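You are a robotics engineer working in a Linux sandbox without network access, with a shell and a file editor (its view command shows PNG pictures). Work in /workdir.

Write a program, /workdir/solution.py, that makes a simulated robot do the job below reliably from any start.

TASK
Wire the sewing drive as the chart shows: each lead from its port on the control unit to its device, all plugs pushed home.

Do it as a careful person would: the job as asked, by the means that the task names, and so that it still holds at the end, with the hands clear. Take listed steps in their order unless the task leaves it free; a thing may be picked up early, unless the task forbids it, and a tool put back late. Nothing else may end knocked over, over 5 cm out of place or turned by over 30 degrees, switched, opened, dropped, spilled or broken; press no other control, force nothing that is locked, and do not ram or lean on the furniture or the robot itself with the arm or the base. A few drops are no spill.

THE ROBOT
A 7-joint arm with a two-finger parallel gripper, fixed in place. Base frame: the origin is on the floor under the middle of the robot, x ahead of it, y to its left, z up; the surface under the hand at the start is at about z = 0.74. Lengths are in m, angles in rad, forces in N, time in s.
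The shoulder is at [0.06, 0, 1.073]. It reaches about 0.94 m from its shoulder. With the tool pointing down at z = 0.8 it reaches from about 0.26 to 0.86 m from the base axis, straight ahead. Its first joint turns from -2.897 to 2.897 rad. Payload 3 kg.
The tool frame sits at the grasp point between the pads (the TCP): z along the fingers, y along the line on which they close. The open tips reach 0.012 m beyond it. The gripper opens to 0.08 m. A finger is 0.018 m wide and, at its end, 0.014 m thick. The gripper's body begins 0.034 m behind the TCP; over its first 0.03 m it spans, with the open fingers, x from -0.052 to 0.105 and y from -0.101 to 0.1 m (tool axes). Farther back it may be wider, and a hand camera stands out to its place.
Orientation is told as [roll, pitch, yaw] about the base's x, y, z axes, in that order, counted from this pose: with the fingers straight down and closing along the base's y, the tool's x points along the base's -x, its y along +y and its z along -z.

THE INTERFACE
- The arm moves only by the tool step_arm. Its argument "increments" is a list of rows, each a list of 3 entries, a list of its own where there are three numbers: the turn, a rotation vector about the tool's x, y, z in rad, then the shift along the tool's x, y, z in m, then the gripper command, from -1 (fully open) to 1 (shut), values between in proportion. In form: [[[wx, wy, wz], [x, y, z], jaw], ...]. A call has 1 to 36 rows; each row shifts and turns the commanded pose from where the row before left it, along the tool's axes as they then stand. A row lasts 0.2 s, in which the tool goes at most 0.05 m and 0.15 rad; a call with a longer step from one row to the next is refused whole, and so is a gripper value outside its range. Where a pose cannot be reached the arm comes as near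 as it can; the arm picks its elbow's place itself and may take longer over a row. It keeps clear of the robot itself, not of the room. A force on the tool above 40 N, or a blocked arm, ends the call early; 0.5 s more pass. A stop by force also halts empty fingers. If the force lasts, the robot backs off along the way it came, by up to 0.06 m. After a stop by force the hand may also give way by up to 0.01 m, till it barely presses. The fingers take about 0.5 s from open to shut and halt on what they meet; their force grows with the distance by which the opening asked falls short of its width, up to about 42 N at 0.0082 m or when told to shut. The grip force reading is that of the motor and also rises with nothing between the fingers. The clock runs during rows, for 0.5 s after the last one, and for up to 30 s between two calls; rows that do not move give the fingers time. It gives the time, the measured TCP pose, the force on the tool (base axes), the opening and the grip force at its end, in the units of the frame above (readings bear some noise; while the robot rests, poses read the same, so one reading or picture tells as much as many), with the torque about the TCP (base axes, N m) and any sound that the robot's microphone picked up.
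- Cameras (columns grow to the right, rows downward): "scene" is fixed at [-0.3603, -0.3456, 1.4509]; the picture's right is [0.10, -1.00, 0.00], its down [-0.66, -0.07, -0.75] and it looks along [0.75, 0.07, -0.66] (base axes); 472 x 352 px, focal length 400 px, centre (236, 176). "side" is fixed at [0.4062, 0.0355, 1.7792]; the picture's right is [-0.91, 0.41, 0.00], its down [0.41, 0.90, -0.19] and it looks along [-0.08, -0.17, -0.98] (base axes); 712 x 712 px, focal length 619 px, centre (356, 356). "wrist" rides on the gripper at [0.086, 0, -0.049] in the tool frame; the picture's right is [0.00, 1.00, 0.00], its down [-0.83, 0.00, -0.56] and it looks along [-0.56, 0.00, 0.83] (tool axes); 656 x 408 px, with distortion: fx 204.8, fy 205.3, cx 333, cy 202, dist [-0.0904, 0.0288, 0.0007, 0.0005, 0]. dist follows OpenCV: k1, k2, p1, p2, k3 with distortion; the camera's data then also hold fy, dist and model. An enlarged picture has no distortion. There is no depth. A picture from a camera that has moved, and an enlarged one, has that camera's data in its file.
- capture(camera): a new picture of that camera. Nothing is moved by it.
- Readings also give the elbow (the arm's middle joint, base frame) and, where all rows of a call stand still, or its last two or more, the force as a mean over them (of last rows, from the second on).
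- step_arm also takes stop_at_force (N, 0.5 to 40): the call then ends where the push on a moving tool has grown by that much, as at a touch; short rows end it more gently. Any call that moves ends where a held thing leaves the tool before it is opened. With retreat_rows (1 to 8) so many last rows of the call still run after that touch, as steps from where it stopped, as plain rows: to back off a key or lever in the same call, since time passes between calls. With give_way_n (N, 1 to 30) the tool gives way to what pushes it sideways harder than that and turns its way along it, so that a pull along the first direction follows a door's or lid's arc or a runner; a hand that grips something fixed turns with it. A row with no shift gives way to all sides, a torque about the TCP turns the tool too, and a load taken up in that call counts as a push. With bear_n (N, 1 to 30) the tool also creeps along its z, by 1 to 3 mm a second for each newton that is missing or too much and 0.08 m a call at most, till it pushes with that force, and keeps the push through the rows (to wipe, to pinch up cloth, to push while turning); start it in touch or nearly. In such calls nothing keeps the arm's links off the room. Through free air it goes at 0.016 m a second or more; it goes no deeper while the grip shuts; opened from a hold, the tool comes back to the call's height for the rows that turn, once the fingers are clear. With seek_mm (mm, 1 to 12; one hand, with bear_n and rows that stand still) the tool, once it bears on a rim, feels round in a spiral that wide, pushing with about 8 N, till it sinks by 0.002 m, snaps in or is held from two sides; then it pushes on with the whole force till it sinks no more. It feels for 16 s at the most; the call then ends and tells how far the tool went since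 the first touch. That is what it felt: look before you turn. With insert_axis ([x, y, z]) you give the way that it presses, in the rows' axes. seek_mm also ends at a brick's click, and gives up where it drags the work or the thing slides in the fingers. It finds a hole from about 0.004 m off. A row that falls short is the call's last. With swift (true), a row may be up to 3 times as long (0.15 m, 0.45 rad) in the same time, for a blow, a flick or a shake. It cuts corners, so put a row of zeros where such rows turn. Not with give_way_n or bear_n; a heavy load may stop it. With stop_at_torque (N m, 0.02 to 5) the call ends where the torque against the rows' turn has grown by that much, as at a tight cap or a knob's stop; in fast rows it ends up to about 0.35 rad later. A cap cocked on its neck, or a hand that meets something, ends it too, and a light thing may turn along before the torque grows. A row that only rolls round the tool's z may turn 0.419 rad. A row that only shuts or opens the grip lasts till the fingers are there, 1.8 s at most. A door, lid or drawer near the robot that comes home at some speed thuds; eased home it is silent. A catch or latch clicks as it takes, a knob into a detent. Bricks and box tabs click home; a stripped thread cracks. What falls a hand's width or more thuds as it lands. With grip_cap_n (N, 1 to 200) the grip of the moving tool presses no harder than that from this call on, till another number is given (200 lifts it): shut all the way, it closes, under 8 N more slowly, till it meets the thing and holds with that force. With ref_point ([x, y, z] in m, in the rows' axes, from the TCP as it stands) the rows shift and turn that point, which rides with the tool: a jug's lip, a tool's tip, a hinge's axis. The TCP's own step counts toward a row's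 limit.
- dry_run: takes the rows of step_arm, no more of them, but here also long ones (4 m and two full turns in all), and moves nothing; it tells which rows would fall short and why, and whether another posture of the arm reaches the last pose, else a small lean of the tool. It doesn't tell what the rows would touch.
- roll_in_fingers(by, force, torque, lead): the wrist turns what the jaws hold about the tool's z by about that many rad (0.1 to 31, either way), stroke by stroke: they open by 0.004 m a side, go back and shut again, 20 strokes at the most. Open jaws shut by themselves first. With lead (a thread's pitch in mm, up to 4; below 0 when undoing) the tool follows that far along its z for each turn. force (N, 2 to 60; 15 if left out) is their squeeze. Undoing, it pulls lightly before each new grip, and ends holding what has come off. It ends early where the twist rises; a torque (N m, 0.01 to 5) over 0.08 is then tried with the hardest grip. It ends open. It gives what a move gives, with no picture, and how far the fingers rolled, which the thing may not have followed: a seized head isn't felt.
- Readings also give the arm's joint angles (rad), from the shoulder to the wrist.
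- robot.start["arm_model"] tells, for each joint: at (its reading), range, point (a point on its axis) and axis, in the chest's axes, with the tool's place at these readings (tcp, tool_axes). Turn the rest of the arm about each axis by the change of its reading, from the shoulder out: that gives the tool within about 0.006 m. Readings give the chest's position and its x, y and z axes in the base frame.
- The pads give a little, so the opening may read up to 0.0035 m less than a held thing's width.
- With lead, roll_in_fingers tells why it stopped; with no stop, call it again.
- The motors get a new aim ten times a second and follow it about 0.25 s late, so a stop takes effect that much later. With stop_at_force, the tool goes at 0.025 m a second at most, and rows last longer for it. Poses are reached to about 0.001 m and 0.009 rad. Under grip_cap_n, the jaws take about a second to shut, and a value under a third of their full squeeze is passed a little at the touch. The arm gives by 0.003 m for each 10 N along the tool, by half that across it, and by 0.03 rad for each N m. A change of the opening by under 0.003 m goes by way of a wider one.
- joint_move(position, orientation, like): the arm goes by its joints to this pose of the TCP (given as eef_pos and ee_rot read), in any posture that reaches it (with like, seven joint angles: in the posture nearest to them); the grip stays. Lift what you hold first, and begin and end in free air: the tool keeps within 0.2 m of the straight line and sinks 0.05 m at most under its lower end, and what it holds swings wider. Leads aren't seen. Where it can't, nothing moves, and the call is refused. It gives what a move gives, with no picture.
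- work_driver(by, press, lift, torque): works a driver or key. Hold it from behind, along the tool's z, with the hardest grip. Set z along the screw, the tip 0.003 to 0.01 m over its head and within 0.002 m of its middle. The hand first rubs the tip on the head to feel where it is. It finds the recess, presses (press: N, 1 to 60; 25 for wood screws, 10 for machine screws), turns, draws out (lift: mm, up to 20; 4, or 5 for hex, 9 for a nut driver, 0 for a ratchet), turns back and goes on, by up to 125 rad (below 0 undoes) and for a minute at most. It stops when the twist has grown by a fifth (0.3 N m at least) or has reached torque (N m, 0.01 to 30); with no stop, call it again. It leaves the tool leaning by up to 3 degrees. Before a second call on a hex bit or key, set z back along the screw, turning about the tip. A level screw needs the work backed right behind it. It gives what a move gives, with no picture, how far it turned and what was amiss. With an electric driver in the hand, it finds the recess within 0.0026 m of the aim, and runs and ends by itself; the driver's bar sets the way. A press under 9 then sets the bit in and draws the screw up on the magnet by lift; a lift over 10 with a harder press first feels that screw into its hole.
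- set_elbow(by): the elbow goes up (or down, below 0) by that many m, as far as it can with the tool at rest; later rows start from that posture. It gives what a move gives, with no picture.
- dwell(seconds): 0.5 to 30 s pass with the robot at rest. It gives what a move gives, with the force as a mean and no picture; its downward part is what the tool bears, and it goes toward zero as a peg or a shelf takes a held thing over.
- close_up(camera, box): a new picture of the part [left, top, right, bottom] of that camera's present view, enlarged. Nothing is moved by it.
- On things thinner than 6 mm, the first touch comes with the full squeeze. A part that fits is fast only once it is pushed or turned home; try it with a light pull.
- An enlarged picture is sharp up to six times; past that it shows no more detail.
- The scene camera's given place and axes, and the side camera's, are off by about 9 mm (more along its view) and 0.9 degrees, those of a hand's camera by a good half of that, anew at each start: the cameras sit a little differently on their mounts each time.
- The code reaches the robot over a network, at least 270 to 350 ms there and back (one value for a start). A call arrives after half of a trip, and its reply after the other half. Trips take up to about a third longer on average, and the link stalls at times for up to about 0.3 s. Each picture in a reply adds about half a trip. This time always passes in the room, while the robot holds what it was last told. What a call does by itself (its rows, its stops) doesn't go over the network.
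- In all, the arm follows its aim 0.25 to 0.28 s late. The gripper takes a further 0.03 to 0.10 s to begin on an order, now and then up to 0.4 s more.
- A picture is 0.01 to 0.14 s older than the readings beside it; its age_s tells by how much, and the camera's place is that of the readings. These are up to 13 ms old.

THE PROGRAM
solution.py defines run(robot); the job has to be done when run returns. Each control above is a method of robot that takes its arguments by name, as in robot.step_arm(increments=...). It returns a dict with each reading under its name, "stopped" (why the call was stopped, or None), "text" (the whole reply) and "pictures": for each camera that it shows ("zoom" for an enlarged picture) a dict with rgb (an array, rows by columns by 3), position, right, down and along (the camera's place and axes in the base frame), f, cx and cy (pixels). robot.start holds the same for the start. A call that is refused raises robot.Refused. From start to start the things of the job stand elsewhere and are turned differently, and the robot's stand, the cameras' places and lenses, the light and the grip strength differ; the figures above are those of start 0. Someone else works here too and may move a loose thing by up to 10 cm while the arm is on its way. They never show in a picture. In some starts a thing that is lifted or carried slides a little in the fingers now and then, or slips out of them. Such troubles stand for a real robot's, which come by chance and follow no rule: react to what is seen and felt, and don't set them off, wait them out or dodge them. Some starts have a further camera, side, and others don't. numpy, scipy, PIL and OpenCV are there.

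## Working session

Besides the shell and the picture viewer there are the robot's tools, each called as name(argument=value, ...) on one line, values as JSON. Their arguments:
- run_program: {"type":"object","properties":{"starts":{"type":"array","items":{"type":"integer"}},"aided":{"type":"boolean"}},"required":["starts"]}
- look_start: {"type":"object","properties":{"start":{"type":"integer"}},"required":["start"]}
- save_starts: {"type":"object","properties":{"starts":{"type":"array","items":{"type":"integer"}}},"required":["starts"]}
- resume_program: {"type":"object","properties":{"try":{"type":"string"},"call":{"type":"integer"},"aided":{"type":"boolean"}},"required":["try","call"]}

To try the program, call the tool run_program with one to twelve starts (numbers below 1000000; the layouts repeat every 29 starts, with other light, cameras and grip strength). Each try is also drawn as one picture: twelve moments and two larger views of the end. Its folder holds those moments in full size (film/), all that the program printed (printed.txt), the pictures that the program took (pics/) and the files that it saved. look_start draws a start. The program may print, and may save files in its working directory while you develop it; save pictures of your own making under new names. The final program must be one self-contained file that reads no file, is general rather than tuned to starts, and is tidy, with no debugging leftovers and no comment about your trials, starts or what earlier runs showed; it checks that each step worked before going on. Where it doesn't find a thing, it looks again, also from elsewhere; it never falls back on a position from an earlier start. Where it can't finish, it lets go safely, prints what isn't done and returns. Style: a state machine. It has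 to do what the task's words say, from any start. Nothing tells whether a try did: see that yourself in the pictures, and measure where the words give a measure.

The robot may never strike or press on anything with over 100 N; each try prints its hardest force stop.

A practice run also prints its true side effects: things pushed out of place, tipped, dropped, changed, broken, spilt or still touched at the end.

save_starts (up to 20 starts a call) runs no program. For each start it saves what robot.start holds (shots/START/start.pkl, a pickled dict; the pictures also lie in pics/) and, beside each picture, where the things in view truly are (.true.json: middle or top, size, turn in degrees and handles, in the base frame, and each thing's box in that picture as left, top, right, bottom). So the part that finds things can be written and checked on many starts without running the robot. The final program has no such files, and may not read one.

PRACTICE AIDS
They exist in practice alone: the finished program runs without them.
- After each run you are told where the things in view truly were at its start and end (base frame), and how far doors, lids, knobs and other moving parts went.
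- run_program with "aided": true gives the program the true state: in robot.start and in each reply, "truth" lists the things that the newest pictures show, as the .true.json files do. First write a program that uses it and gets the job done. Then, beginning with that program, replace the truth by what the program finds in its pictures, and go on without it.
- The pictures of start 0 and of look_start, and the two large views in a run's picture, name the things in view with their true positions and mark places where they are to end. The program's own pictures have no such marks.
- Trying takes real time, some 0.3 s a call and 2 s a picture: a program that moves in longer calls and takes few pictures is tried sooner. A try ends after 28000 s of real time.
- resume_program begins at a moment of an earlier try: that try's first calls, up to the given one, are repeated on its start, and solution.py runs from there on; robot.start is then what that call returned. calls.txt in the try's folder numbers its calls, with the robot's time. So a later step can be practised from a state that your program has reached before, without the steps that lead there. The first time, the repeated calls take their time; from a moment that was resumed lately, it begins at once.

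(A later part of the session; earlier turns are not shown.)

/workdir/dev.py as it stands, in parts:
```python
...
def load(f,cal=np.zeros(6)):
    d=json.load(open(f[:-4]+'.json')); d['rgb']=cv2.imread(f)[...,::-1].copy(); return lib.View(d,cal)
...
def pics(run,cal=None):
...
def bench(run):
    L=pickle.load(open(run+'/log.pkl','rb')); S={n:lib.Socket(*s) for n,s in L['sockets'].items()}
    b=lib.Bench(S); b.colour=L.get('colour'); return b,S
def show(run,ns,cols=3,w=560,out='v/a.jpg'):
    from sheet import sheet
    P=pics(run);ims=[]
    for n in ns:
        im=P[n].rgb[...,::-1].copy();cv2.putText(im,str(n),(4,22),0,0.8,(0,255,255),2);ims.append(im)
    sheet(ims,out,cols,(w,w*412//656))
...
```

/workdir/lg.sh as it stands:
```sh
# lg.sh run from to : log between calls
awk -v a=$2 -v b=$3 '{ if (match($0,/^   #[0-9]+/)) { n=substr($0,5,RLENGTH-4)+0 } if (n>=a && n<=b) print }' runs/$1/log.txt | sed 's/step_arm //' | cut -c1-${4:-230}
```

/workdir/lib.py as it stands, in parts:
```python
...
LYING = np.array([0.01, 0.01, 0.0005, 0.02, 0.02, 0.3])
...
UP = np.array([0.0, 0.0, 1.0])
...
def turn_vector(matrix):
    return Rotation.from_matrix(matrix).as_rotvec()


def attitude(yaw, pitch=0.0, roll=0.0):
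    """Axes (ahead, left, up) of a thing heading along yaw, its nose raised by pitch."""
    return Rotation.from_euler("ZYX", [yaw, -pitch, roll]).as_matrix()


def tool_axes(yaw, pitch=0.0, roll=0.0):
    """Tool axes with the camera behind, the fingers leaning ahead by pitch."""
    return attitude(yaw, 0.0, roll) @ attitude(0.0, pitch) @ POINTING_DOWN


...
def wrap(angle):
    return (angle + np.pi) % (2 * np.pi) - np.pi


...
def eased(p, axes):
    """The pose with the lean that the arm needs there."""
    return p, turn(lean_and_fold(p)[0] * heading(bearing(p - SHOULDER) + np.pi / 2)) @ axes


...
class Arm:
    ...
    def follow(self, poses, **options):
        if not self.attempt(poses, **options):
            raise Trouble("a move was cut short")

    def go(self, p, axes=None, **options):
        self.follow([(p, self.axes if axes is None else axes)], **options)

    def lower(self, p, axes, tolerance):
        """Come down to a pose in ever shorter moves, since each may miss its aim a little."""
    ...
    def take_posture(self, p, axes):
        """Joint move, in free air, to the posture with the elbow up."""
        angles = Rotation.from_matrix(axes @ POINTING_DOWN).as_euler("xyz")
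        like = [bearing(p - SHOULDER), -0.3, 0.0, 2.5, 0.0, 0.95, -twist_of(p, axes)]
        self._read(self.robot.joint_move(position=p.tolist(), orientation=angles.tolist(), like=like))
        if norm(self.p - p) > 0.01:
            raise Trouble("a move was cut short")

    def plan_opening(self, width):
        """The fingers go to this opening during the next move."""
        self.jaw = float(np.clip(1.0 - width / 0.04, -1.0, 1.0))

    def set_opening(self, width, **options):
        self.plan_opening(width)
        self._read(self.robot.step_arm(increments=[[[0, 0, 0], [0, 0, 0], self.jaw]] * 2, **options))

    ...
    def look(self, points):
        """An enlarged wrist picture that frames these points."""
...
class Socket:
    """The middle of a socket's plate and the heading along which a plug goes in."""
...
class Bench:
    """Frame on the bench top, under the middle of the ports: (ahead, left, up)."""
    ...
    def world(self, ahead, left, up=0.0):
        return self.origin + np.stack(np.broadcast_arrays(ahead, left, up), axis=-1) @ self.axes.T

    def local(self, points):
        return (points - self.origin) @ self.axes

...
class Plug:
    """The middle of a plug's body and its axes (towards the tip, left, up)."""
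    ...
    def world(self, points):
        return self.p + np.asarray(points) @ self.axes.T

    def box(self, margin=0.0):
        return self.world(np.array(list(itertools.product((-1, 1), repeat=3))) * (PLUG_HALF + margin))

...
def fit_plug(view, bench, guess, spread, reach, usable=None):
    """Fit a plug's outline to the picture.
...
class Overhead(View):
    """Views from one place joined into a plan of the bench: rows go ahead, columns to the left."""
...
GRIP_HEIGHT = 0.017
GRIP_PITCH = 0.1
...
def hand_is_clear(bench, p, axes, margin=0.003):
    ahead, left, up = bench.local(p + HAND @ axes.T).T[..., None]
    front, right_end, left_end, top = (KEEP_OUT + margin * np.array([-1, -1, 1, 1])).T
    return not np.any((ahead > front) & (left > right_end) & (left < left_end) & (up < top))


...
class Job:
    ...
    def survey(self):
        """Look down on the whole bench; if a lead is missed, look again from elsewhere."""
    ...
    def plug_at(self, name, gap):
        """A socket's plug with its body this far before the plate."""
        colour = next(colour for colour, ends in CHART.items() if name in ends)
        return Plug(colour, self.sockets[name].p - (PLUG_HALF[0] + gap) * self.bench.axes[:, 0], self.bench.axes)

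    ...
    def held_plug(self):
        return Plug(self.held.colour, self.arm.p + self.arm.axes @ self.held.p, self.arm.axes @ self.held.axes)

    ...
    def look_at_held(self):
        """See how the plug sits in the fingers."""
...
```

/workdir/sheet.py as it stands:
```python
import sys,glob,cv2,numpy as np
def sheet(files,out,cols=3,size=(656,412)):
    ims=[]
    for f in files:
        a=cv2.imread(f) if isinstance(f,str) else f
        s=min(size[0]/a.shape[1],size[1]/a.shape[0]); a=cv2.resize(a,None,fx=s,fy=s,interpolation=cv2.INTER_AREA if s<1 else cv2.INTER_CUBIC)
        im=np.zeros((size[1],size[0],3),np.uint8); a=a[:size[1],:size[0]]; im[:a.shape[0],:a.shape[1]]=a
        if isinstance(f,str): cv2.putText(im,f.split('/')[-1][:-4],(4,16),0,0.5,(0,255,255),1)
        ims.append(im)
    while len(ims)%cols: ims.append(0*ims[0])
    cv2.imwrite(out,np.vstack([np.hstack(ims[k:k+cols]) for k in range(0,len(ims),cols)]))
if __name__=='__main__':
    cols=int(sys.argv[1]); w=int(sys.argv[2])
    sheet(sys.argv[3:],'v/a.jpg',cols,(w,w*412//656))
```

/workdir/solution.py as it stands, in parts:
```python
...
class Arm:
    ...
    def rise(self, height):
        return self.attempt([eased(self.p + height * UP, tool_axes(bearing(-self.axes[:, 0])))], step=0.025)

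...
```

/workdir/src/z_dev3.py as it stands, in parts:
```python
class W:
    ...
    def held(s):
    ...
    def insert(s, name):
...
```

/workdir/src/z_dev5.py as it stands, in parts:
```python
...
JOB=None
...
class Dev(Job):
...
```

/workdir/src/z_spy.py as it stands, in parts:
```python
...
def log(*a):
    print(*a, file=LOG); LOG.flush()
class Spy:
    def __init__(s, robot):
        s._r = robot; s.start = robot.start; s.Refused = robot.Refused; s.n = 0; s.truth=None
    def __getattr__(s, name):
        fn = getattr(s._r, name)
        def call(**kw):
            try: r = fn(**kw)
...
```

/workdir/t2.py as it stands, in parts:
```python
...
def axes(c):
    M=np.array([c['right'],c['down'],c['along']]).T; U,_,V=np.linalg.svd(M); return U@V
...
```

View /workdir/runs/014_start0/film.png

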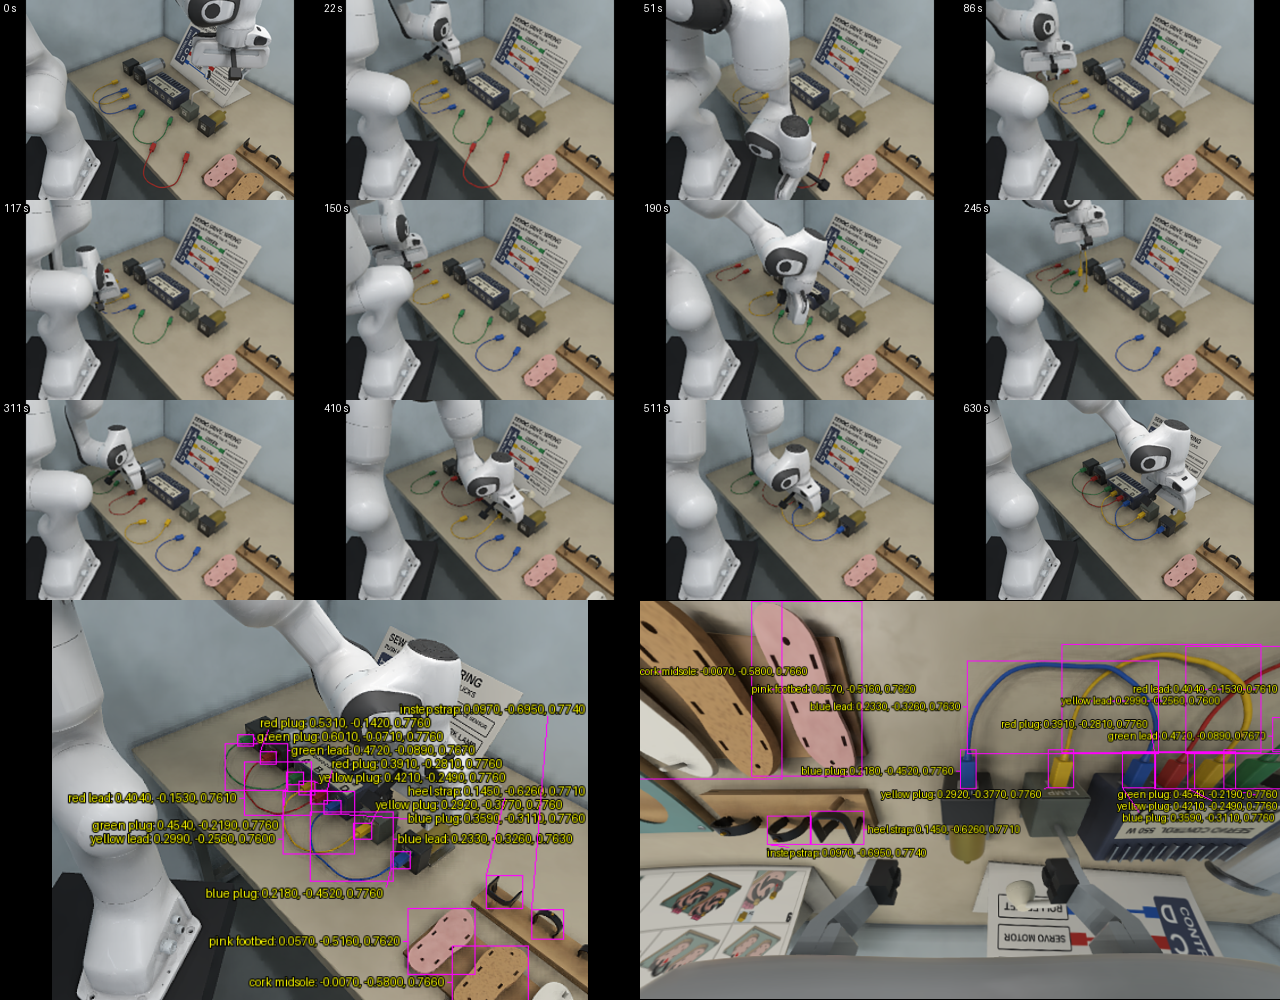

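```bash
cd /workdir && cat src/z_dev6.py src/z_dev4.py; grep -n 'STATE\|carry' runs/014_start6/log.txt | sed -n 20,60p | cut -c1-100; tail -30 runs/014_start6/calls.txt | cut -c1-150
```

```text
def run(robot):
    arm=Arm(robot); yaw=guess_direction(robot.start['pictures']['scene'])
    A=attitude(yaw); rng=np.random.default_rng(0)
    def P(r,l,h): return A@[r,l,0]+(0.74+h)*UP
    R=tool_axes(yaw,0.1); arm.take_posture(P(0.45,0.1,0.2),R)
    aim=[P(0.45,0.1,0.2)]; last=[np.zeros(3)]
    def mv(tag,d,**kw):
        arm.p,arm.axes=aim[0],R; aim[0]=aim[0]+A@np.array(d)*1e-3
        arm.attempt([(aim[0],R)],**kw); e=(arm.p-aim[0])@A*1e3
        log('%-8s'%tag,'%-14s'%str(d),'err',e.round(1),'change',(e-last[0]).round(1),(turn_vector(R.T@arm.axes)*1e3).round(0)); last[0]=e
    mv('fast',[0,0,-80])
    for d in ([0,0,-1],[0,0,-1],[0,0,1],[0,.5,0],[0,-.5,0],[1,0,0],[0,0,-3],[0,0,-3],[3,0,0],[0,0,-8],[8,0,0],[0,0,-16],[-16,0,0],[0,0,0],[0,0,16]): mv('plain',d)
    for d in ([0,0,-8],[8,0,0],[0,0,-16],[-16,0,0],[0,0,24],[16,0,0]): mv('1mm',d,step=0.001)
    for d in ([0,0,-8],[8,0,0],[0,0,-16],[-16,0,0],[0,0,24],[0,0,-2],[2,0,0]): mv('1mm+F',d,step=0.001,stop_at_force=8)
    for d in ([0,0,-16],[0,0,16],[0,0,-16],[0,0,16]): mv('4mm',d,step=0.004)
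def run(robot):
    robot=Spy(robot); j=Job(robot)
    j.find_ports(); j.calibrate(); j.find_devices()
    b,arm=j.bench,j.arm
    log('cal',arm.correction.round(4),b.z, dict(j.refine(0.003)))
    for n, k in j.sockets.items(): log(n, b.local(k.p).round(4), round(k.yaw-b.yaw, 4))
    arm.go(arm.p+0.1*UP)
    arm.aim_camera(b.world(-0.14,0.05,0.42),tool_axes(b.yaw,-0.35))
    V=[arm.look([b.world(a,u) for a in (-.33,.0) for u in us]) for us in ((-.4,.07),(.03,.5))]
    b.learn_colour(V[0])
    pickle.dump(dict(cal=arm.correction, colour=b.colour, sockets={n:(k.p,k.yaw) for n,k in j.sockets.items()}), open('log.pkl','wb'))
108:STATE CHOOSE 68
110:    carry red 0.405 handle [-0.257 -0.298] 91 s 0.0
111:STATE PINCH_CABLE 68
120:STATE CARRY_LEAD 76
126:STATE SURVEY 81
134:STATE CHOOSE 84
136:    carry blue -0.265 handle [-0.219  0.157] 56 s -0.001
137:STATE PINCH_CABLE 84
146:STATE CARRY_LEAD 92
152:STATE SURVEY 97
160:STATE CHOOSE 100
162:    carry red 0.08 handle [-0.218  0.404] 91 s -0.0
163:STATE PINCH_CABLE 100
172:STATE CARRY_LEAD 108
178:STATE SURVEY 113
186:STATE CHOOSE 116
188:    carry red 0.08 handle [-0.186  0.126] -1 s 0.054
189:STATE PINCH_CABLE 116
198:STATE CARRY_LEAD 124
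204:STATE SURVEY 129
212:STATE CHOOSE 132
215:STATE GRASP_PLUG 132
226:STATE ALIGN_PLUG 140
239:STATE ENTER_SOCKET 146
243:STATE PUSH_HOME 148
247:STATE CHECK_PLUG 151
252:STATE SURVEY 153
260:STATE CHOOSE 156
262:STATE GRASP_PLUG 156
273:STATE ALIGN_PLUG 164
286:STATE ENTER_SOCKET 170
289:STATE PUSH_HOME 171
293:STATE CHECK_PLUG 174
298:STATE SURVEY 176
305:STATE CHOOSE 179
308:STATE GRASP_PLUG 179
318:STATE ALIGN_PLUG 186
339:STATE ENTER_SOCKET 196
342:STATE PUSH_HOME 197
346:STATE CHECK_PLUG 200
351:STATE SURVEY 202
242 503.2 s step_arm
243 503.5 s close_up
244 505.0 s step_arm
245 505.3 s close_up
246 508.1 s step_arm
247 510.2 s step_arm
248 512.1 s step_arm
249 513.9 s step_arm
250 514.3 s close_up
251 516.6 s step_arm
252 518.8 s joint_move
253 519.2 s close_up
254 519.8 s close_up
255 523.2 s step_arm
256 524.6 s joint_move
257 524.9 s close_up
258 525.5 s close_up
259 528.8 s step_arm
260 530.2 s joint_move
261 530.5 s close_up
262 531.1 s close_up
263 534.6 s step_arm
264 536.0 s joint_move
265 536.4 s close_up
266 536.9 s close_up
267 540.1 s step_arm
268 541.5 s joint_move
269 541.8 s close_up
270 542.4 s close_up
271 545.9 s step_arm
```

```bash
cd /workdir && cat > /tmp/ov.py <<'E'
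import sys; sys.path.insert(0,'/workdir')
import dev,lib,cv2,numpy as np
from sheet import sheet
run=sys.argv[1]; P=dev.pics(run); b,S=dev.bench(run)
ns=sorted(P); pairs=[(n,n+1) for n in ns if n+1 in P and b.local(P[n].p)[2]>0.35]
want=[int(a) for a in sys.argv[2:]]
if want: pairs=[min(pairs,key=lambda p:abs(p[0]-w)) for w in want]
ims=[]
for a,c in pairs:
    o=lib.Overhead([P[a],P[c]],b,[]); im=o.rgb[::-1,::-1,::-1].copy(); cv2.putText(im,str(a),(4,22),0,0.8,(0,255,255),2); ims.append(im)
sheet(ims,'v/a.jpg',2 if len(ims)<=8 else 3,(720,296) if len(ims)<=8 else (540,222))
print([p[0] for p in pairs])
E
python3 /tmp/ov.py runs/014_start6
```

```text
[19, 35, 51, 67, 83, 99, 115, 131, 155, 178, 204, 231, 253, 257, 261, 265, 269]
```

```bash
cd /workdir && python3 /tmp/ov.py runs/014_start6 99 115 131 178 231 253; sh lg.sh 014_start6 100 116 200
```

```text
[99, 115, 131, 178, 231, 253]
   #100 close_up wrist
    lead green [(-77, 301, -21), (-79, 253, 26)] bend [-217.0, 272.0] len 300 {}
    lead yellow [(-76, -75, -24), (-79, -154, 16)] bend [-215.0, -107.0] len 304 {}
    lead red [(-79, 445, -12), (-77, 384, 20)] bend [-218.0, 404.0] len 300 {}
    lead blue [(-78, -233, -27), (-79, -310, 16)] bend [-211.0, -263.0] len 304 {}
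STATE CHOOSE 100
    plan ready ['green', 'yellow', 'blue'] stuck [] [('red', 0.08)]
    carry red 0.08 handle [-0.218  0.404] 91 s -0.0
STATE PINCH_CABLE 100
   #101 joint_move t=246.7 p=[-0.0228, 0.5478, 0.9104] q=[1.67, 0.25, 0.05, 2.2, -0.02, 0.7, -0.65] F=[0.3, -0.1, 0.5] w=0.0224 
   #102 t=248.6 p=[-0.0205, 0.5479, 0.7993] q=[1.66, 0.49, 0.06, 2.19, -0.05, 0.46, -0.62] F=[-0.1, 0.9, 0.1] w=0.0178 
   #103 close_up wrist
   #104 t=250.8 p=[-0.0237, 0.5489, 0.7726] q=[1.67, 0.56, 0.05, 2.17, -0.08, 0.42, -0.6] F=[-0.5, -0.2, 0.0] w=0.0178 
   #105 t=253.3 p=[-0.0215, 0.5498, 0.7576] q=[1.68, 0.6, 0.04, 2.16, -0.06, 0.39, -0.63] F=[-0.4, 0.0, -0.7] w=0.0178 
   #106 t=254.6 p=[-0.0225, 0.5488, 0.7551] q=[1.68, 0.6, 0.04, 2.16, -0.06, 0.38, -0.62] F=[0.6, 0.4, -0.4] w=0.0178 
   #107 t=255.8 p=[-0.0212, 0.5477, 0.7531] q=[1.68, 0.6, 0.04, 2.16, -0.06, 0.38, -0.62] F=[0.8, -0.1, 0.2] w=0.0178 
   #108 t=257.7 p=[-0.0212, 0.5476, 0.7531] q=[1.68, 0.6, 0.04, 2.16, -0.06, 0.38, -0.62] F=[0.3, 0.8, 0.0] w=0.0029 ['mean force: [0.13, 0.19, 0.01]']
STATE CARRY_LEAD 108
   #109 t=262.1 p=[0.057, 0.6297, 0.9999] q=[1.54, 0.31, 0.04, 1.84, -0.02, 0.99, -0.8] F=[0.1, -0.3, -0.2] w=0.003 
   #110 t=266.3 p=[0.2969, 0.4096, 0.9988] q=[1.2, -0.12, -0.15, 2.41, -0.02, 0.86, -1.3] F=[0.7, -0.1, -0.8] w=0.0029 
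   #111 t=271.2 p=[0.2096, 0.3228, 0.7663] q=[1.22, 0.29, -0.03, 2.81, 0.18, 0.04, -1.35] F=[-0.7, -0.1, 0.3] w=0.003 
   #112 t=272.7 p=[0.2096, 0.3227, 0.7663] q=[1.22, 0.29, -0.03, 2.81, 0.18, 0.04, -1.35] F=[-0.7, -0.3, -0.3] w=0.0223 ['mean force: [-0.17, 0.31, 0.1]']
   #113 t=275.1 p=[0.2094, 0.3215, 0.9075] q=[1.33, -0.27, -0.22, 2.86, -0.12, 0.55, -1.14] F=[-0.1, 0.7, -1.2] w=0.0223 
STATE SURVEY 113
   #114 joint_move t=277.9 p=[0.3286, 0.3987, 1.0853] q=[1.12, 0.0, -0.17, 1.98, 0.06, 1.5, 0.16] F=[0.2, 0.1, 0.0] w=0.0223 
   #115 close_up wrist
   #116 close_up wrist
    lead green [(-77, 301, -21), (-78, 253, 26)] bend [-217.0, 273.0] len 300 {}
    lead yellow [(-76, -75, -24), (-79, -154, 16)] bend [-215.0, -106.0] len 304 {}
    lead red [(-96, 93, 49), (-177, 23, -116)] bend [-193.0, 125.0] len 106 {}
    lead blue [(-78, -233, -27), (-79, -310, 16)] bend [-211.0, -263.0] len 306 {}
STATE CHOOSE 116
    plan ready ['green', 'yellow', 'blue'] stuck [] [('red', 0.08)]
    carry red 0.08 handle [-0.186  0.126] -1 s 0.054
STATE PINCH_CABLE 116
```

View /workdir/v/a.jpg

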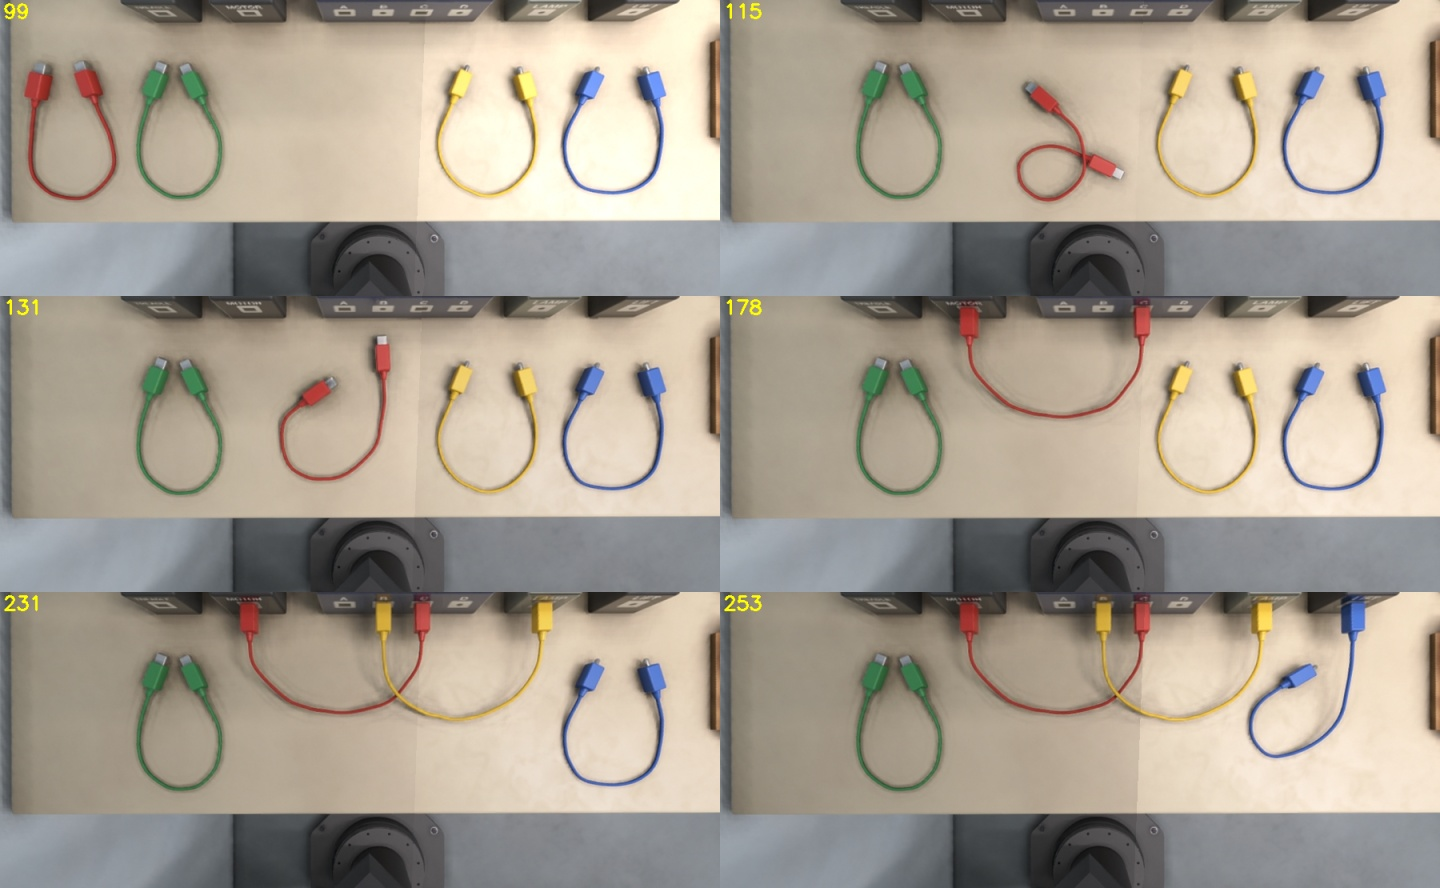

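```bash
cd /workdir && cat > mkres.py <<'E'
# mkres.py RUN seated,names  -> src/z_res.py holding the state of that run
import sys,pickle,numpy as np
L=pickle.load(open('runs/%s/log.pkl'%sys.argv[1],'rb'))
seated=[s for s in (sys.argv[2] if len(sys.argv)>2 else '').split(',') if s]
open('src/z_res.py','w').write('''
def restore(j):
    j.arm.correction=np.array(%r)
    j.sockets={n:Socket(np.array(p),y) for n,(p,y) in %r.items()}
    j.bench=Bench(j.sockets); j.bench.colour=np.array(%r)
    for n in %r: j.seated[n]=j.plug_at(n,0.0)
    j.arm.plan_opening(j.arm.width)
'''%(L['cal'].tolist(),{n:(p.tolist(),float(y)) for n,(p,y) in L['sockets'].items()},L['colour'].tolist(),seated))
E
python3 mkres.py 014_start6 motor,C,lamp,B,lift
cat > src/z_x1.py <<'E'
def run(robot):
    global JOB
    j=JOB=Dev(Spy(robot)); restore(j); arm,b=j.arm,j.bench
    j.survey(); plug=j.leads['blue'].plugs[0]
    for k,skew in enumerate((0.6,0.45,0.75,0.9,-0.6,0.3)):
        log('TRY',skew,'plug',b.local(plug.p).round(3),np.degrees(wrap(plug.yaw-b.yaw)).round())
        p=plug.world([-0.002,0,0])*[1,1,0]+(b.z+GRIP_HEIGHT)*UP; axes=tool_axes(plug.yaw+skew,GRIP_PITCH)
        if not hand_is_clear(b,p,axes): log('not clear'); continue
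        if k==0: arm.take_posture(*eased(p+0.15*UP,axes))
        arm.plan_opening(0.012+0.017/np.cos(skew)+0.018*abs(np.tan(skew)))
        arm.go(*eased(p+0.045*UP,axes))
        plug,met=fit_plug(arm.look(plug.box(0.012)),b,plug,LYING,0.004)
        p=plug.world([-0.002,0,0])*[1,1,0]+(b.z+GRIP_HEIGHT)*UP; axes=tool_axes(plug.yaw+skew,GRIP_PITCH)
        arm.go(p+0.016*UP,axes,step=0.015); arm.lower(p,axes,0.0015)
        arm.set_opening(0.0,grip_cap_n=200); log('WIDTH',skew,arm.width); print('WIDTH',skew,arm.width)
        j.held=Plug('blue',(plug.p-arm.p)@arm.axes*[1,0,1],tool_axes(0.0,GRIP_PITCH).T)
        arm.go(arm.p+0.02*UP,step=0.01)
        try: j.look_at_held(); log('HELD',(j.held.p*1e3).round(1),turn_vector(j.held.axes@tool_axes(0.0,GRIP_PITCH)).round(3))
        except Trouble as e: log(e)
        q=b.world(-0.118,-0.205,GRIP_HEIGHT+0.002); R=tool_axes(b.yaw-0.9,GRIP_PITCH)
        arm.follow([(q+0.02*UP,arm.axes),(q+0.02*UP,R),(q,R)],step=0.015)
        guess=j.held_plug(); guess=Plug('blue',guess.p*[1,1,0]+(b.z+0.008)*UP,attitude(guess.yaw))
        arm.set_opening(0.04); arm.go(arm.p+0.05*UP)
        plug,met=fit_plug(arm.look(guess.box(0.02)),b,guess,LYING,0.008)
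E
cat > mk.sh <<'E'
cat src/[a-y]_*.py > lib.py
if [ -n "$1" ]; then (cat lib.py src/z_spy.py; for f in "$@"; do cat src/$f; done) > solution.py; else cp lib.py solution.py; fi
E
sh mk.sh z_dev5.py z_res.py z_x1.py; python3 -m py_compile solution.py; sed -n 1,12p runs/014_start6/calls.txt
```

```text
1 2.2 s joint_move
2 2.6 s close_up
3 5.4 s step_arm
4 5.8 s close_up
5 8.4 s step_arm
6 8.8 s close_up
7 11.1 s step_arm
8 11.4 s close_up
9 13.5 s step_arm
10 13.8 s close_up
11 16.5 s step_arm
12 16.8 s close_up
```

resume_program(try="014_start6", call=253, aided=true)

```text
start 6: the program crashed; ended at 527 s after 0 calls; force stops 0; side effects: none; picture: runs/015_start6/film.png
truly, at the start (base frame, m): green lead middle [0.368, 0.192, 0.743]; green plug middle [0.358, 0.305, 0.748], turned -30.0 degrees; green plug middle [0.47, 0.239, 0.748], turned -30.0 degrees; yellow lead middle [0.076, 0.556, 0.743]; yellow plug middle [0.115, 0.661, 0.748], turned -56.0 degrees; yellow plug middle [0.188, 0.553, 0.748], turned -56.0 degrees; red lead middle [0.471, 0.057, 0.743]; red plug middle [0.476, 0.17, 0.748], turned -37.0 degrees; red plug middle [0.579, 0.091, 0.748], turned -37.0 degrees; blue lead middle [0.193, 0.383, 0.743]; blue plug middle [0.268, 0.466, 0.748], turned -78.0 degrees; blue plug middle [0.295, 0.339, 0.748], turned -78.0 degrees; wiring chart middle [0.599, 0.61, 0.873], turned -46.0 degrees
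truly, at the end (base frame, m): green lead middle [0.106, 0.492, 0.743]; green plug middle [0.143, 0.588, 0.748], turned -55.0 degrees; green plug middle [0.204, 0.525, 0.748], turned -38.0 degrees; yellow lead middle [0.401, 0.243, 0.753]; yellow plug middle [0.402, 0.32, 0.748], turned -62.0 degrees; yellow plug middle [0.519, 0.292, 0.776], turned -45.0 degrees; red lead middle [0.241, 0.355, 0.743]; red plug middle [0.278, 0.453, 0.748], turned -54.0 degrees; red plug middle [0.338, 0.388, 0.748], turned -36.0 degrees; blue lead middle [0.486, 0.165, 0.752]; blue plug middle [0.516, 0.213, 0.748], turned -85.0 degrees; blue plug middle [0.593, 0.218, 0.776], turned -45.0 degrees; wiring chart middle [0.599, 0.61, 0.873], turned -46.0 degrees
Traceback (most recent call last):
  File "solution.py", line 1301, in run
    j=JOB=Dev(Spy(robot)); restore(j); arm,b=j.arm,j.bench
          ~~~^^^^^^^^^^^^
  File "solution.py", line 877, in __init__
    self.robot, self.arm = robot, Arm(robot)
                                  ~~~^^^^^^^
  File "solution.py", line 188, in __init__
    self.lens = robot.start["pictures"]["wrist"]
                ~~~~~~~~~~~~~~~~~~~~~~~^^^^^^^^^
KeyError: 'wrist'
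```

```bash
cd /workdir && python3 mkres.py 014_start6 lamp,lift && python3 - <<'E'
s=open('src/z_spy.py').read()
s=s.replace("s._r = robot; s.start = robot.start;","s._r = robot; s.start = robot.start\n        if 'wrist' not in s.start.get('pictures',{}):\n            r=robot.dwell(seconds=0.5); s.start=dict(r); s.start['pictures']=robot.capture(camera='wrist')['pictures']\n        pass;")
open('src/z_spy.py','w').write(s)
E
sh mk.sh z_dev5.py z_res.py z_x1.py; python3 -m py_compile solution.py
```

```text
(no output)
```

resume_program(try="014_start6", call=253, aided=true)

```text
start 6: the program crashed; ended at 563 s after 22 calls; force stops 0; side effects: drive blue lead a is still touched; picture: runs/016_start6/film.png
truly, at the start (base frame, m): green lead middle [0.368, 0.192, 0.743]; green plug middle [0.358, 0.305, 0.748], turned -30.0 degrees; green plug middle [0.47, 0.239, 0.748], turned -30.0 degrees; yellow lead middle [0.076, 0.556, 0.743]; yellow plug middle [0.115, 0.661, 0.748], turned -56.0 degrees; yellow plug middle [0.188, 0.553, 0.748], turned -56.0 degrees; red lead middle [0.471, 0.057, 0.743]; red plug middle [0.476, 0.17, 0.748], turned -37.0 degrees; red plug middle [0.579, 0.091, 0.748], turned -37.0 degrees; blue lead middle [0.193, 0.383, 0.743]; blue plug middle [0.268, 0.466, 0.748], turned -78.0 degrees; blue plug middle [0.295, 0.339, 0.748], turned -78.0 degrees; wiring chart middle [0.599, 0.61, 0.873], turned -46.0 degrees
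truly, at the end (base frame, m): green lead middle [0.106, 0.492, 0.743]; green plug middle [0.143, 0.588, 0.748], turned -55.0 degrees; green plug middle [0.204, 0.525, 0.748], turned -38.0 degrees; yellow lead middle [0.401, 0.243, 0.753]; yellow plug middle [0.402, 0.32, 0.748], turned -62.0 degrees; yellow plug middle [0.519, 0.292, 0.776], turned -45.0 degrees; red lead middle [0.241, 0.355, 0.743]; red plug middle [0.278, 0.453, 0.748], turned -54.0 degrees; red plug middle [0.338, 0.388, 0.748], turned -36.0 degrees; blue lead middle [0.489, 0.148, 0.752]; blue plug middle [0.492, 0.218, 0.748], turned -56.0 degrees; blue plug middle [0.593, 0.218, 0.776], turned -45.0 degrees; pink footbed middle [0.657, 0.057, 0.762], turned -45.0 degrees; heel strap middle [0.767, 0.145, 0.771], turned -45.0 degrees; cork midsole middle [0.721, -0.007, 0.766], turned -45.0 degrees; sole board middle [0.721, -0.007, 0.75], turned -45.0 degrees
WIDTH 0.6 0.0159
Traceback (most recent call last):
  File "solution.py", line 1315, in run
    arm.go(p+0.016*UP,axes,step=0.015); arm.lower(p,axes,0.0015)
                                        ~~~~~~~~~^^^^^^^^^^^^^^^
  File "solution.py", line 242, in lower
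    raise Trouble("something lies under the fingers")
<run_path>.Trouble: something lies under the fingers
```

```bash
cd /workdir && cut -c1-200 runs/016_start6/log.txt; python3 -c "
import dev
P=dev.pics('runs/016_start6'); dev.show('runs/016_start6',sorted(P),3)"
```

```text
   #1 joint_move t=530.5 p=[0.3283, 0.3989, 1.0848] q=[0.74, 0.0, 0.22, 1.99, 0.06, 1.5, 0.15] F=[0.1, 1.0, -0.8] w=0.0257 
   #2 close_up wrist
   #3 close_up wrist
TRY 0.6 plug [-0.073 -0.214  0.008] -44.0
   #4 joint_move t=537.5 p=[0.5162, 0.2145, 0.9071] q=[0.59, 0.1, -0.15, 2.45, 0.08, 0.48, -0.24] F=[-0.4, 0.1, 1.2] w=0.0257 
   #5 step_arm t=539.4 p=[0.5163, 0.214, 0.8022] q=[0.53, 0.38, -0.07, 2.43, 0.18, 0.24, -0.31] F=[0.2, -0.1, 0.1] w=0.0444 
   #6 close_up wrist
    fit blue met 0.92 at [ -74.8 -213.5    7.7] d [-1.7 -1.3 -0.3] rot [ 0.003  0.005 -0.694]
      truth [ -75.5 -213.6    7.8] 90
   #7 step_arm t=541.8 p=[0.5149, 0.2143, 0.7726] q=[0.48, 0.46, -0.02, 2.41, 0.18, 0.18, -0.4] F=[-0.2, -0.2, 0.3] w=0.0444 
   #8 step_arm t=543.8 p=[0.513, 0.2125, 0.7608] q=[0.48, 0.49, -0.01, 2.41, 0.18, 0.14, -0.41] F=[0.0, 1.0, 0.6] w=0.0444 
   #9 step_arm t=545.1 p=[0.5147, 0.2138, 0.7585] q=[0.46, 0.5, -0.0, 2.4, 0.18, 0.14, -0.41] F=[-0.2, 0.7, 0.1] w=0.0444 
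   #10 step_arm t=546.5 p=[0.5148, 0.2129, 0.7587] q=[0.46, 0.5, -0.0, 2.4, 0.18, 0.14, -0.41] F=[1.3, -0.3, -0.2] w=0.0159 ['mean force: [-0.17, -0.09, -0.3]']
WIDTH 0.6 0.0159
   #11 step_arm t=548.4 p=[0.5144, 0.2136, 0.7791] q=[0.48, 0.44, -0.02, 2.42, 0.18, 0.18, -0.4] F=[-0.9, -0.6, -0.8] w=0.0159 
   #12 close_up wrist
    fit blue met 0.84 at [ -70.5 -212.9   28.2] d [ 3.6 -0.3  0.3] rot [-0.001 -0.017 -0.095]
      truth [ -71.2 -212.2   28.8] 91
HELD [-4.2 -0.3 11.1] [ 0.002 -0.016 -0.002]
   #13 step_arm t=552.8 p=[0.48, 0.1889, 0.7593] q=[0.74, 0.46, -0.22, 2.52, 0.41, 0.1, 0.25] F=[0.9, 0.2, 0.9] w=0.0159 
   #14 step_arm t=554.3 p=[0.4801, 0.1887, 0.7592] q=[0.74, 0.47, -0.22, 2.52, 0.41, 0.1, 0.26] F=[0.2, 0.6, 0.2] w=0.0402 ['mean force: [-0.06, 0.2, 0.04]']
   #15 step_arm t=555.9 p=[0.4791, 0.1876, 0.8087] q=[0.89, 0.31, -0.39, 2.57, 0.3, 0.21, 0.34] F=[-0.3, -0.1, 0.1] w=0.0402 
   #16 close_up wrist
    fit blue met 0.00 at [-114.9 -209.4    8. ] d [0. 0. 0.] rot [ 0.    0.   -0.89]
      truth [ -89.6 -193.8    7.8] 90
TRY 0.45 plug [-0.115 -0.209  0.008] -51.0
   #17 step_arm t=558.2 p=[0.4846, 0.1886, 0.8037] q=[0.7, 0.32, -0.22, 2.56, 0.3, 0.18, -0.15] F=[0.0, 0.0, -0.1] w=0.0402 
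   #18 close_up wrist
    fit blue met 0.00 at [-114.9 -209.4    8. ] d [0. 0. 0.] rot [ 0.    0.   -0.89]
      truth [ -89.6 -193.8    7.8] 90
   #19 step_arm t=560.7 p=[0.4821, 0.1885, 0.7732] q=[0.63, 0.41, -0.14, 2.53, 0.35, 0.11, -0.19] F=[-0.1, -0.2, -0.8] w=0.0402 
   #20 step_arm t=562.7 p=[0.4827, 0.188, 0.7681] q=[0.6, 0.43, -0.11, 2.53, 0.37, 0.09, -0.2] F=[0.3, 0.4, -0.5] w=0.0402 ["stopped in row 6: the force on the tool changed by as much as was asked; th
```

View /workdir/v/a.jpg

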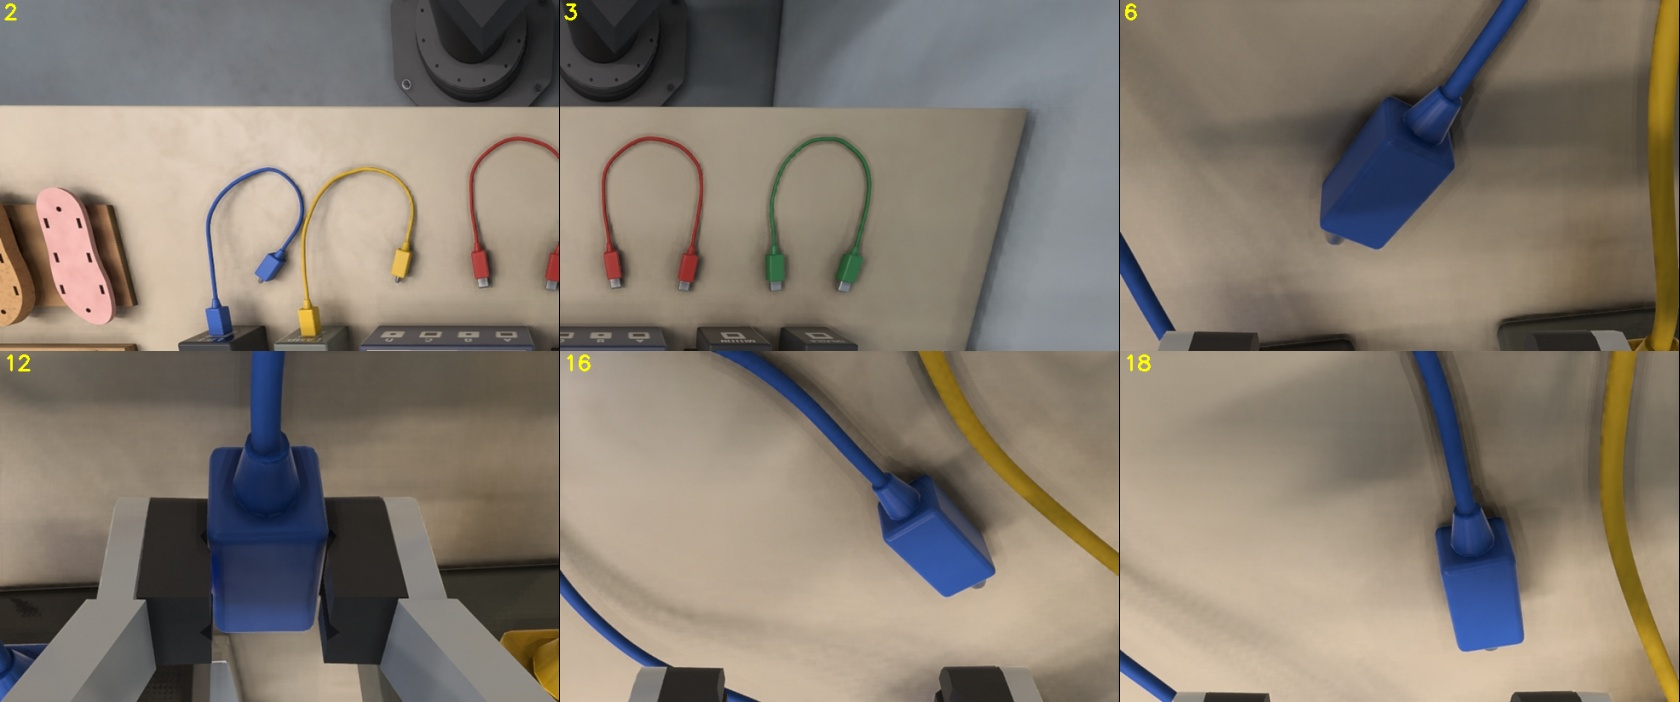

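```bash
cd /workdir && cat > src/z_x1.py <<'E'
def run(robot):
    global JOB
    j=JOB=Dev(Spy(robot)); restore(j); arm,b=j.arm,j.bench
    for k,(c,i,skew) in enumerate((('blue',0,0.8),('red',0,0.75),('green',1,-0.9),('yellow',0,1.0),('red',1,-0.6))):
        j.survey(); plug=j.leads[c].plugs[i]
        log('TRY',c,skew,'plug',b.local(plug.p).round(3),np.degrees(wrap(plug.yaw-b.yaw)).round())
        p=plug.world([-0.002,0,0])*[1,1,0]+(b.z+GRIP_HEIGHT)*UP; axes=tool_axes(plug.yaw+skew,GRIP_PITCH)
        if not hand_is_clear(b,p,axes): log('not clear'); continue
        arm.take_posture(*eased(p+0.15*UP,axes))
        arm.plan_opening(min(0.008+0.017/np.cos(skew)+0.018*abs(np.tan(skew)),0.008+0.017*np.cos(skew)+0.036*abs(np.sin(skew))))
        arm.go(*eased(p+0.045*UP,axes))
        plug,met=fit_plug(arm.look(plug.box(0.012)),b,plug,LYING,0.004)
        p=plug.world([0,0,0])*[1,1,0]+(b.z+GRIP_HEIGHT)*UP; axes=tool_axes(plug.yaw+skew,GRIP_PITCH)
        arm.go(p+0.016*UP,axes,step=0.015); arm.lower(p,axes,0.0015)
        arm.set_opening(0.0,grip_cap_n=200); log('WIDTH',skew,arm.width); print('WIDTH',skew,arm.width)
        j.held=Plug(c,(plug.p-arm.p)@arm.axes*[1,0,1],tool_axes(0.0,GRIP_PITCH).T)
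        arm.go(arm.p+0.02*UP,step=0.01)
        try: j.look_at_held(); log('HELD',(j.held.p*1e3).round(1),turn_vector(j.held.axes@tool_axes(0.0,GRIP_PITCH)).round(3))
        except Trouble as e: log(e)
        arm.go(arm.p-0.018*UP,step=0.01)
        arm.set_opening(0.04); arm.rise(0.14)
E
sh mk.sh z_dev5.py z_res.py z_x1.py; python3 -m py_compile solution.py
```

```text
(no output)
```

resume_program(try="014_start6", call=253, aided=true)

```text
start 6: the program ran to its end; ended at 638 s after 65 calls; force stops 0; side effects: none; picture: runs/017_start6/film.png
truly, at the start (base frame, m): green lead middle [0.368, 0.192, 0.743]; green plug middle [0.358, 0.305, 0.748], turned -30.0 degrees; green plug middle [0.47, 0.239, 0.748], turned -30.0 degrees; yellow lead middle [0.076, 0.556, 0.743]; yellow plug middle [0.115, 0.661, 0.748], turned -56.0 degrees; yellow plug middle [0.188, 0.553, 0.748], turned -56.0 degrees; red lead middle [0.471, 0.057, 0.743]; red plug middle [0.476, 0.17, 0.748], turned -37.0 degrees; red plug middle [0.579, 0.091, 0.748], turned -37.0 degrees; blue lead middle [0.193, 0.383, 0.743]; blue plug middle [0.268, 0.466, 0.748], turned -78.0 degrees; blue plug middle [0.295, 0.339, 0.748], turned -78.0 degrees; wiring chart middle [0.599, 0.61, 0.873], turned -46.0 degrees
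truly, at the end (base frame, m): green lead middle [0.106, 0.492, 0.743]; green plug middle [0.143, 0.588, 0.748], turned -55.0 degrees; green plug middle [0.204, 0.525, 0.748], turned -38.0 degrees; yellow lead middle [0.404, 0.241, 0.752]; yellow plug middle [0.402, 0.323, 0.748], turned -56.0 degrees; yellow plug middle [0.519, 0.292, 0.776], turned -45.0 degrees; red lead middle [0.239, 0.355, 0.743]; red plug middle [0.28, 0.448, 0.748], turned -56.0 degrees; red plug middle [0.34, 0.385, 0.748], turned -41.0 degrees; blue lead middle [0.486, 0.165, 0.752]; blue plug middle [0.516, 0.214, 0.75], turned -85.0 degrees; blue plug middle [0.593, 0.218, 0.776], turned -45.0 degrees; wiring chart middle [0.599, 0.61, 0.873], turned -46.0 degrees
WIDTH 0.8 0.0334
WIDTH 0.75 0.0159
WIDTH 1.0 0.0343
WIDTH -0.6 0.016
```

```bash
cd /workdir && grep -v '^   #' runs/017_start6/log.txt | cut -c1-200; python3 -c "
import dev
P=dev.pics('runs/017_start6'); b,S=dev.bench('runs/014_start6'); dev.show('runs/017_start6',[n for n in sorted(P) if b.local(P[n].p)[2]<0.3],4,400)"
```

```text
TRY blue 0.8 plug [-0.073 -0.214  0.008] -44.0
    fit blue met 0.91 at [ -74.7 -213.5    7.6] d [-1.7 -1.2 -0.4] rot [ 0.001  0.001 -0.697]
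      truth [ -75.5 -213.6    7.8] 90
WIDTH 0.8 0.0334
    fit blue met 0.11 at [ -79.5 -212.2   31.8] d [-5.5  1.4  4. ] rot [-0.016  0.241  0.099]
      truth [ -74.7 -212.9   28.8] 90
    fit blue met 0.12 at [ -80.5 -218.8   35.5] d [-7.2 -5.   7.7] rot [-0.004  0.072  0.106]
      truth [ -74.7 -212.9   28.8] 90
the plug is not seen clearly in the fingers
TRY red 0.75 plug [-0.074  0.125  0.008] -9.0
    fit red met 0.91 at [-74.3 124.4   7.3] d [-0.5 -0.5 -0.6] rot [ 0.013 -0.    -0.156]
      truth [-73.4 124.4   7.8] 90
WIDTH 0.75 0.0159
    fit red met 0.86 at [-69.7 126.3  27.8] d [ 4.9 -0.   0.4] rot [ 0.01  -0.016  0.592]
      truth [-69.2 127.2  27.8] 90
HELD [-2.7 -0.  10.8] [-0.006 -0.018  0.002]
TRY green -0.9 plug [-0.075  0.228  0.008] 8.0
not clear
TRY yellow 1.0 plug [-0.078 -0.058  0.008] -19.0
    fit yellow met 0.89 at [-79.  -57.3   7.3] d [-1.2  0.3 -0.6] rot [-0.006  0.001 -0.287]
      truth [-80.1 -57.3   7.8] 90
WIDTH 1.0 0.0343
    fit yellow met 0.14 at [-79.3 -59.2  31.1] d [-2.4  0.6  4.4] rot [-0.114  0.302  0.703]
      truth [-77.3 -57.4  27.8] 89
    fit yellow met 0.01 at [-76.1 -59.1  29.7] d [ 0.  -1.4  3.1] rot [-0.037  0.097  0.712]
      truth [-77.3 -57.4  27.8] 89
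the plug is not seen clearly in the fingers
TRY red -0.6 plug [-0.073  0.032  0.008] 36.0
    fit red met 0.92 at [-73.8  31.9   7.4] d [-0.9  0.7 -0.5] rot [-0.017  0.     0.653]
      truth [-73.6  33.9   7.8] 90
WIDTH -0.6 0.016
    fit red met 0.78 at [-78.5  32.1  25.8] d [-5.   0.   0.7] rot [-0.012 -0.027  0.055]
      truth [-78.6  31.7  26.8] 91
HELD [6.1 0.  9.7] [ 0.009 -0.02  -0.004]
```

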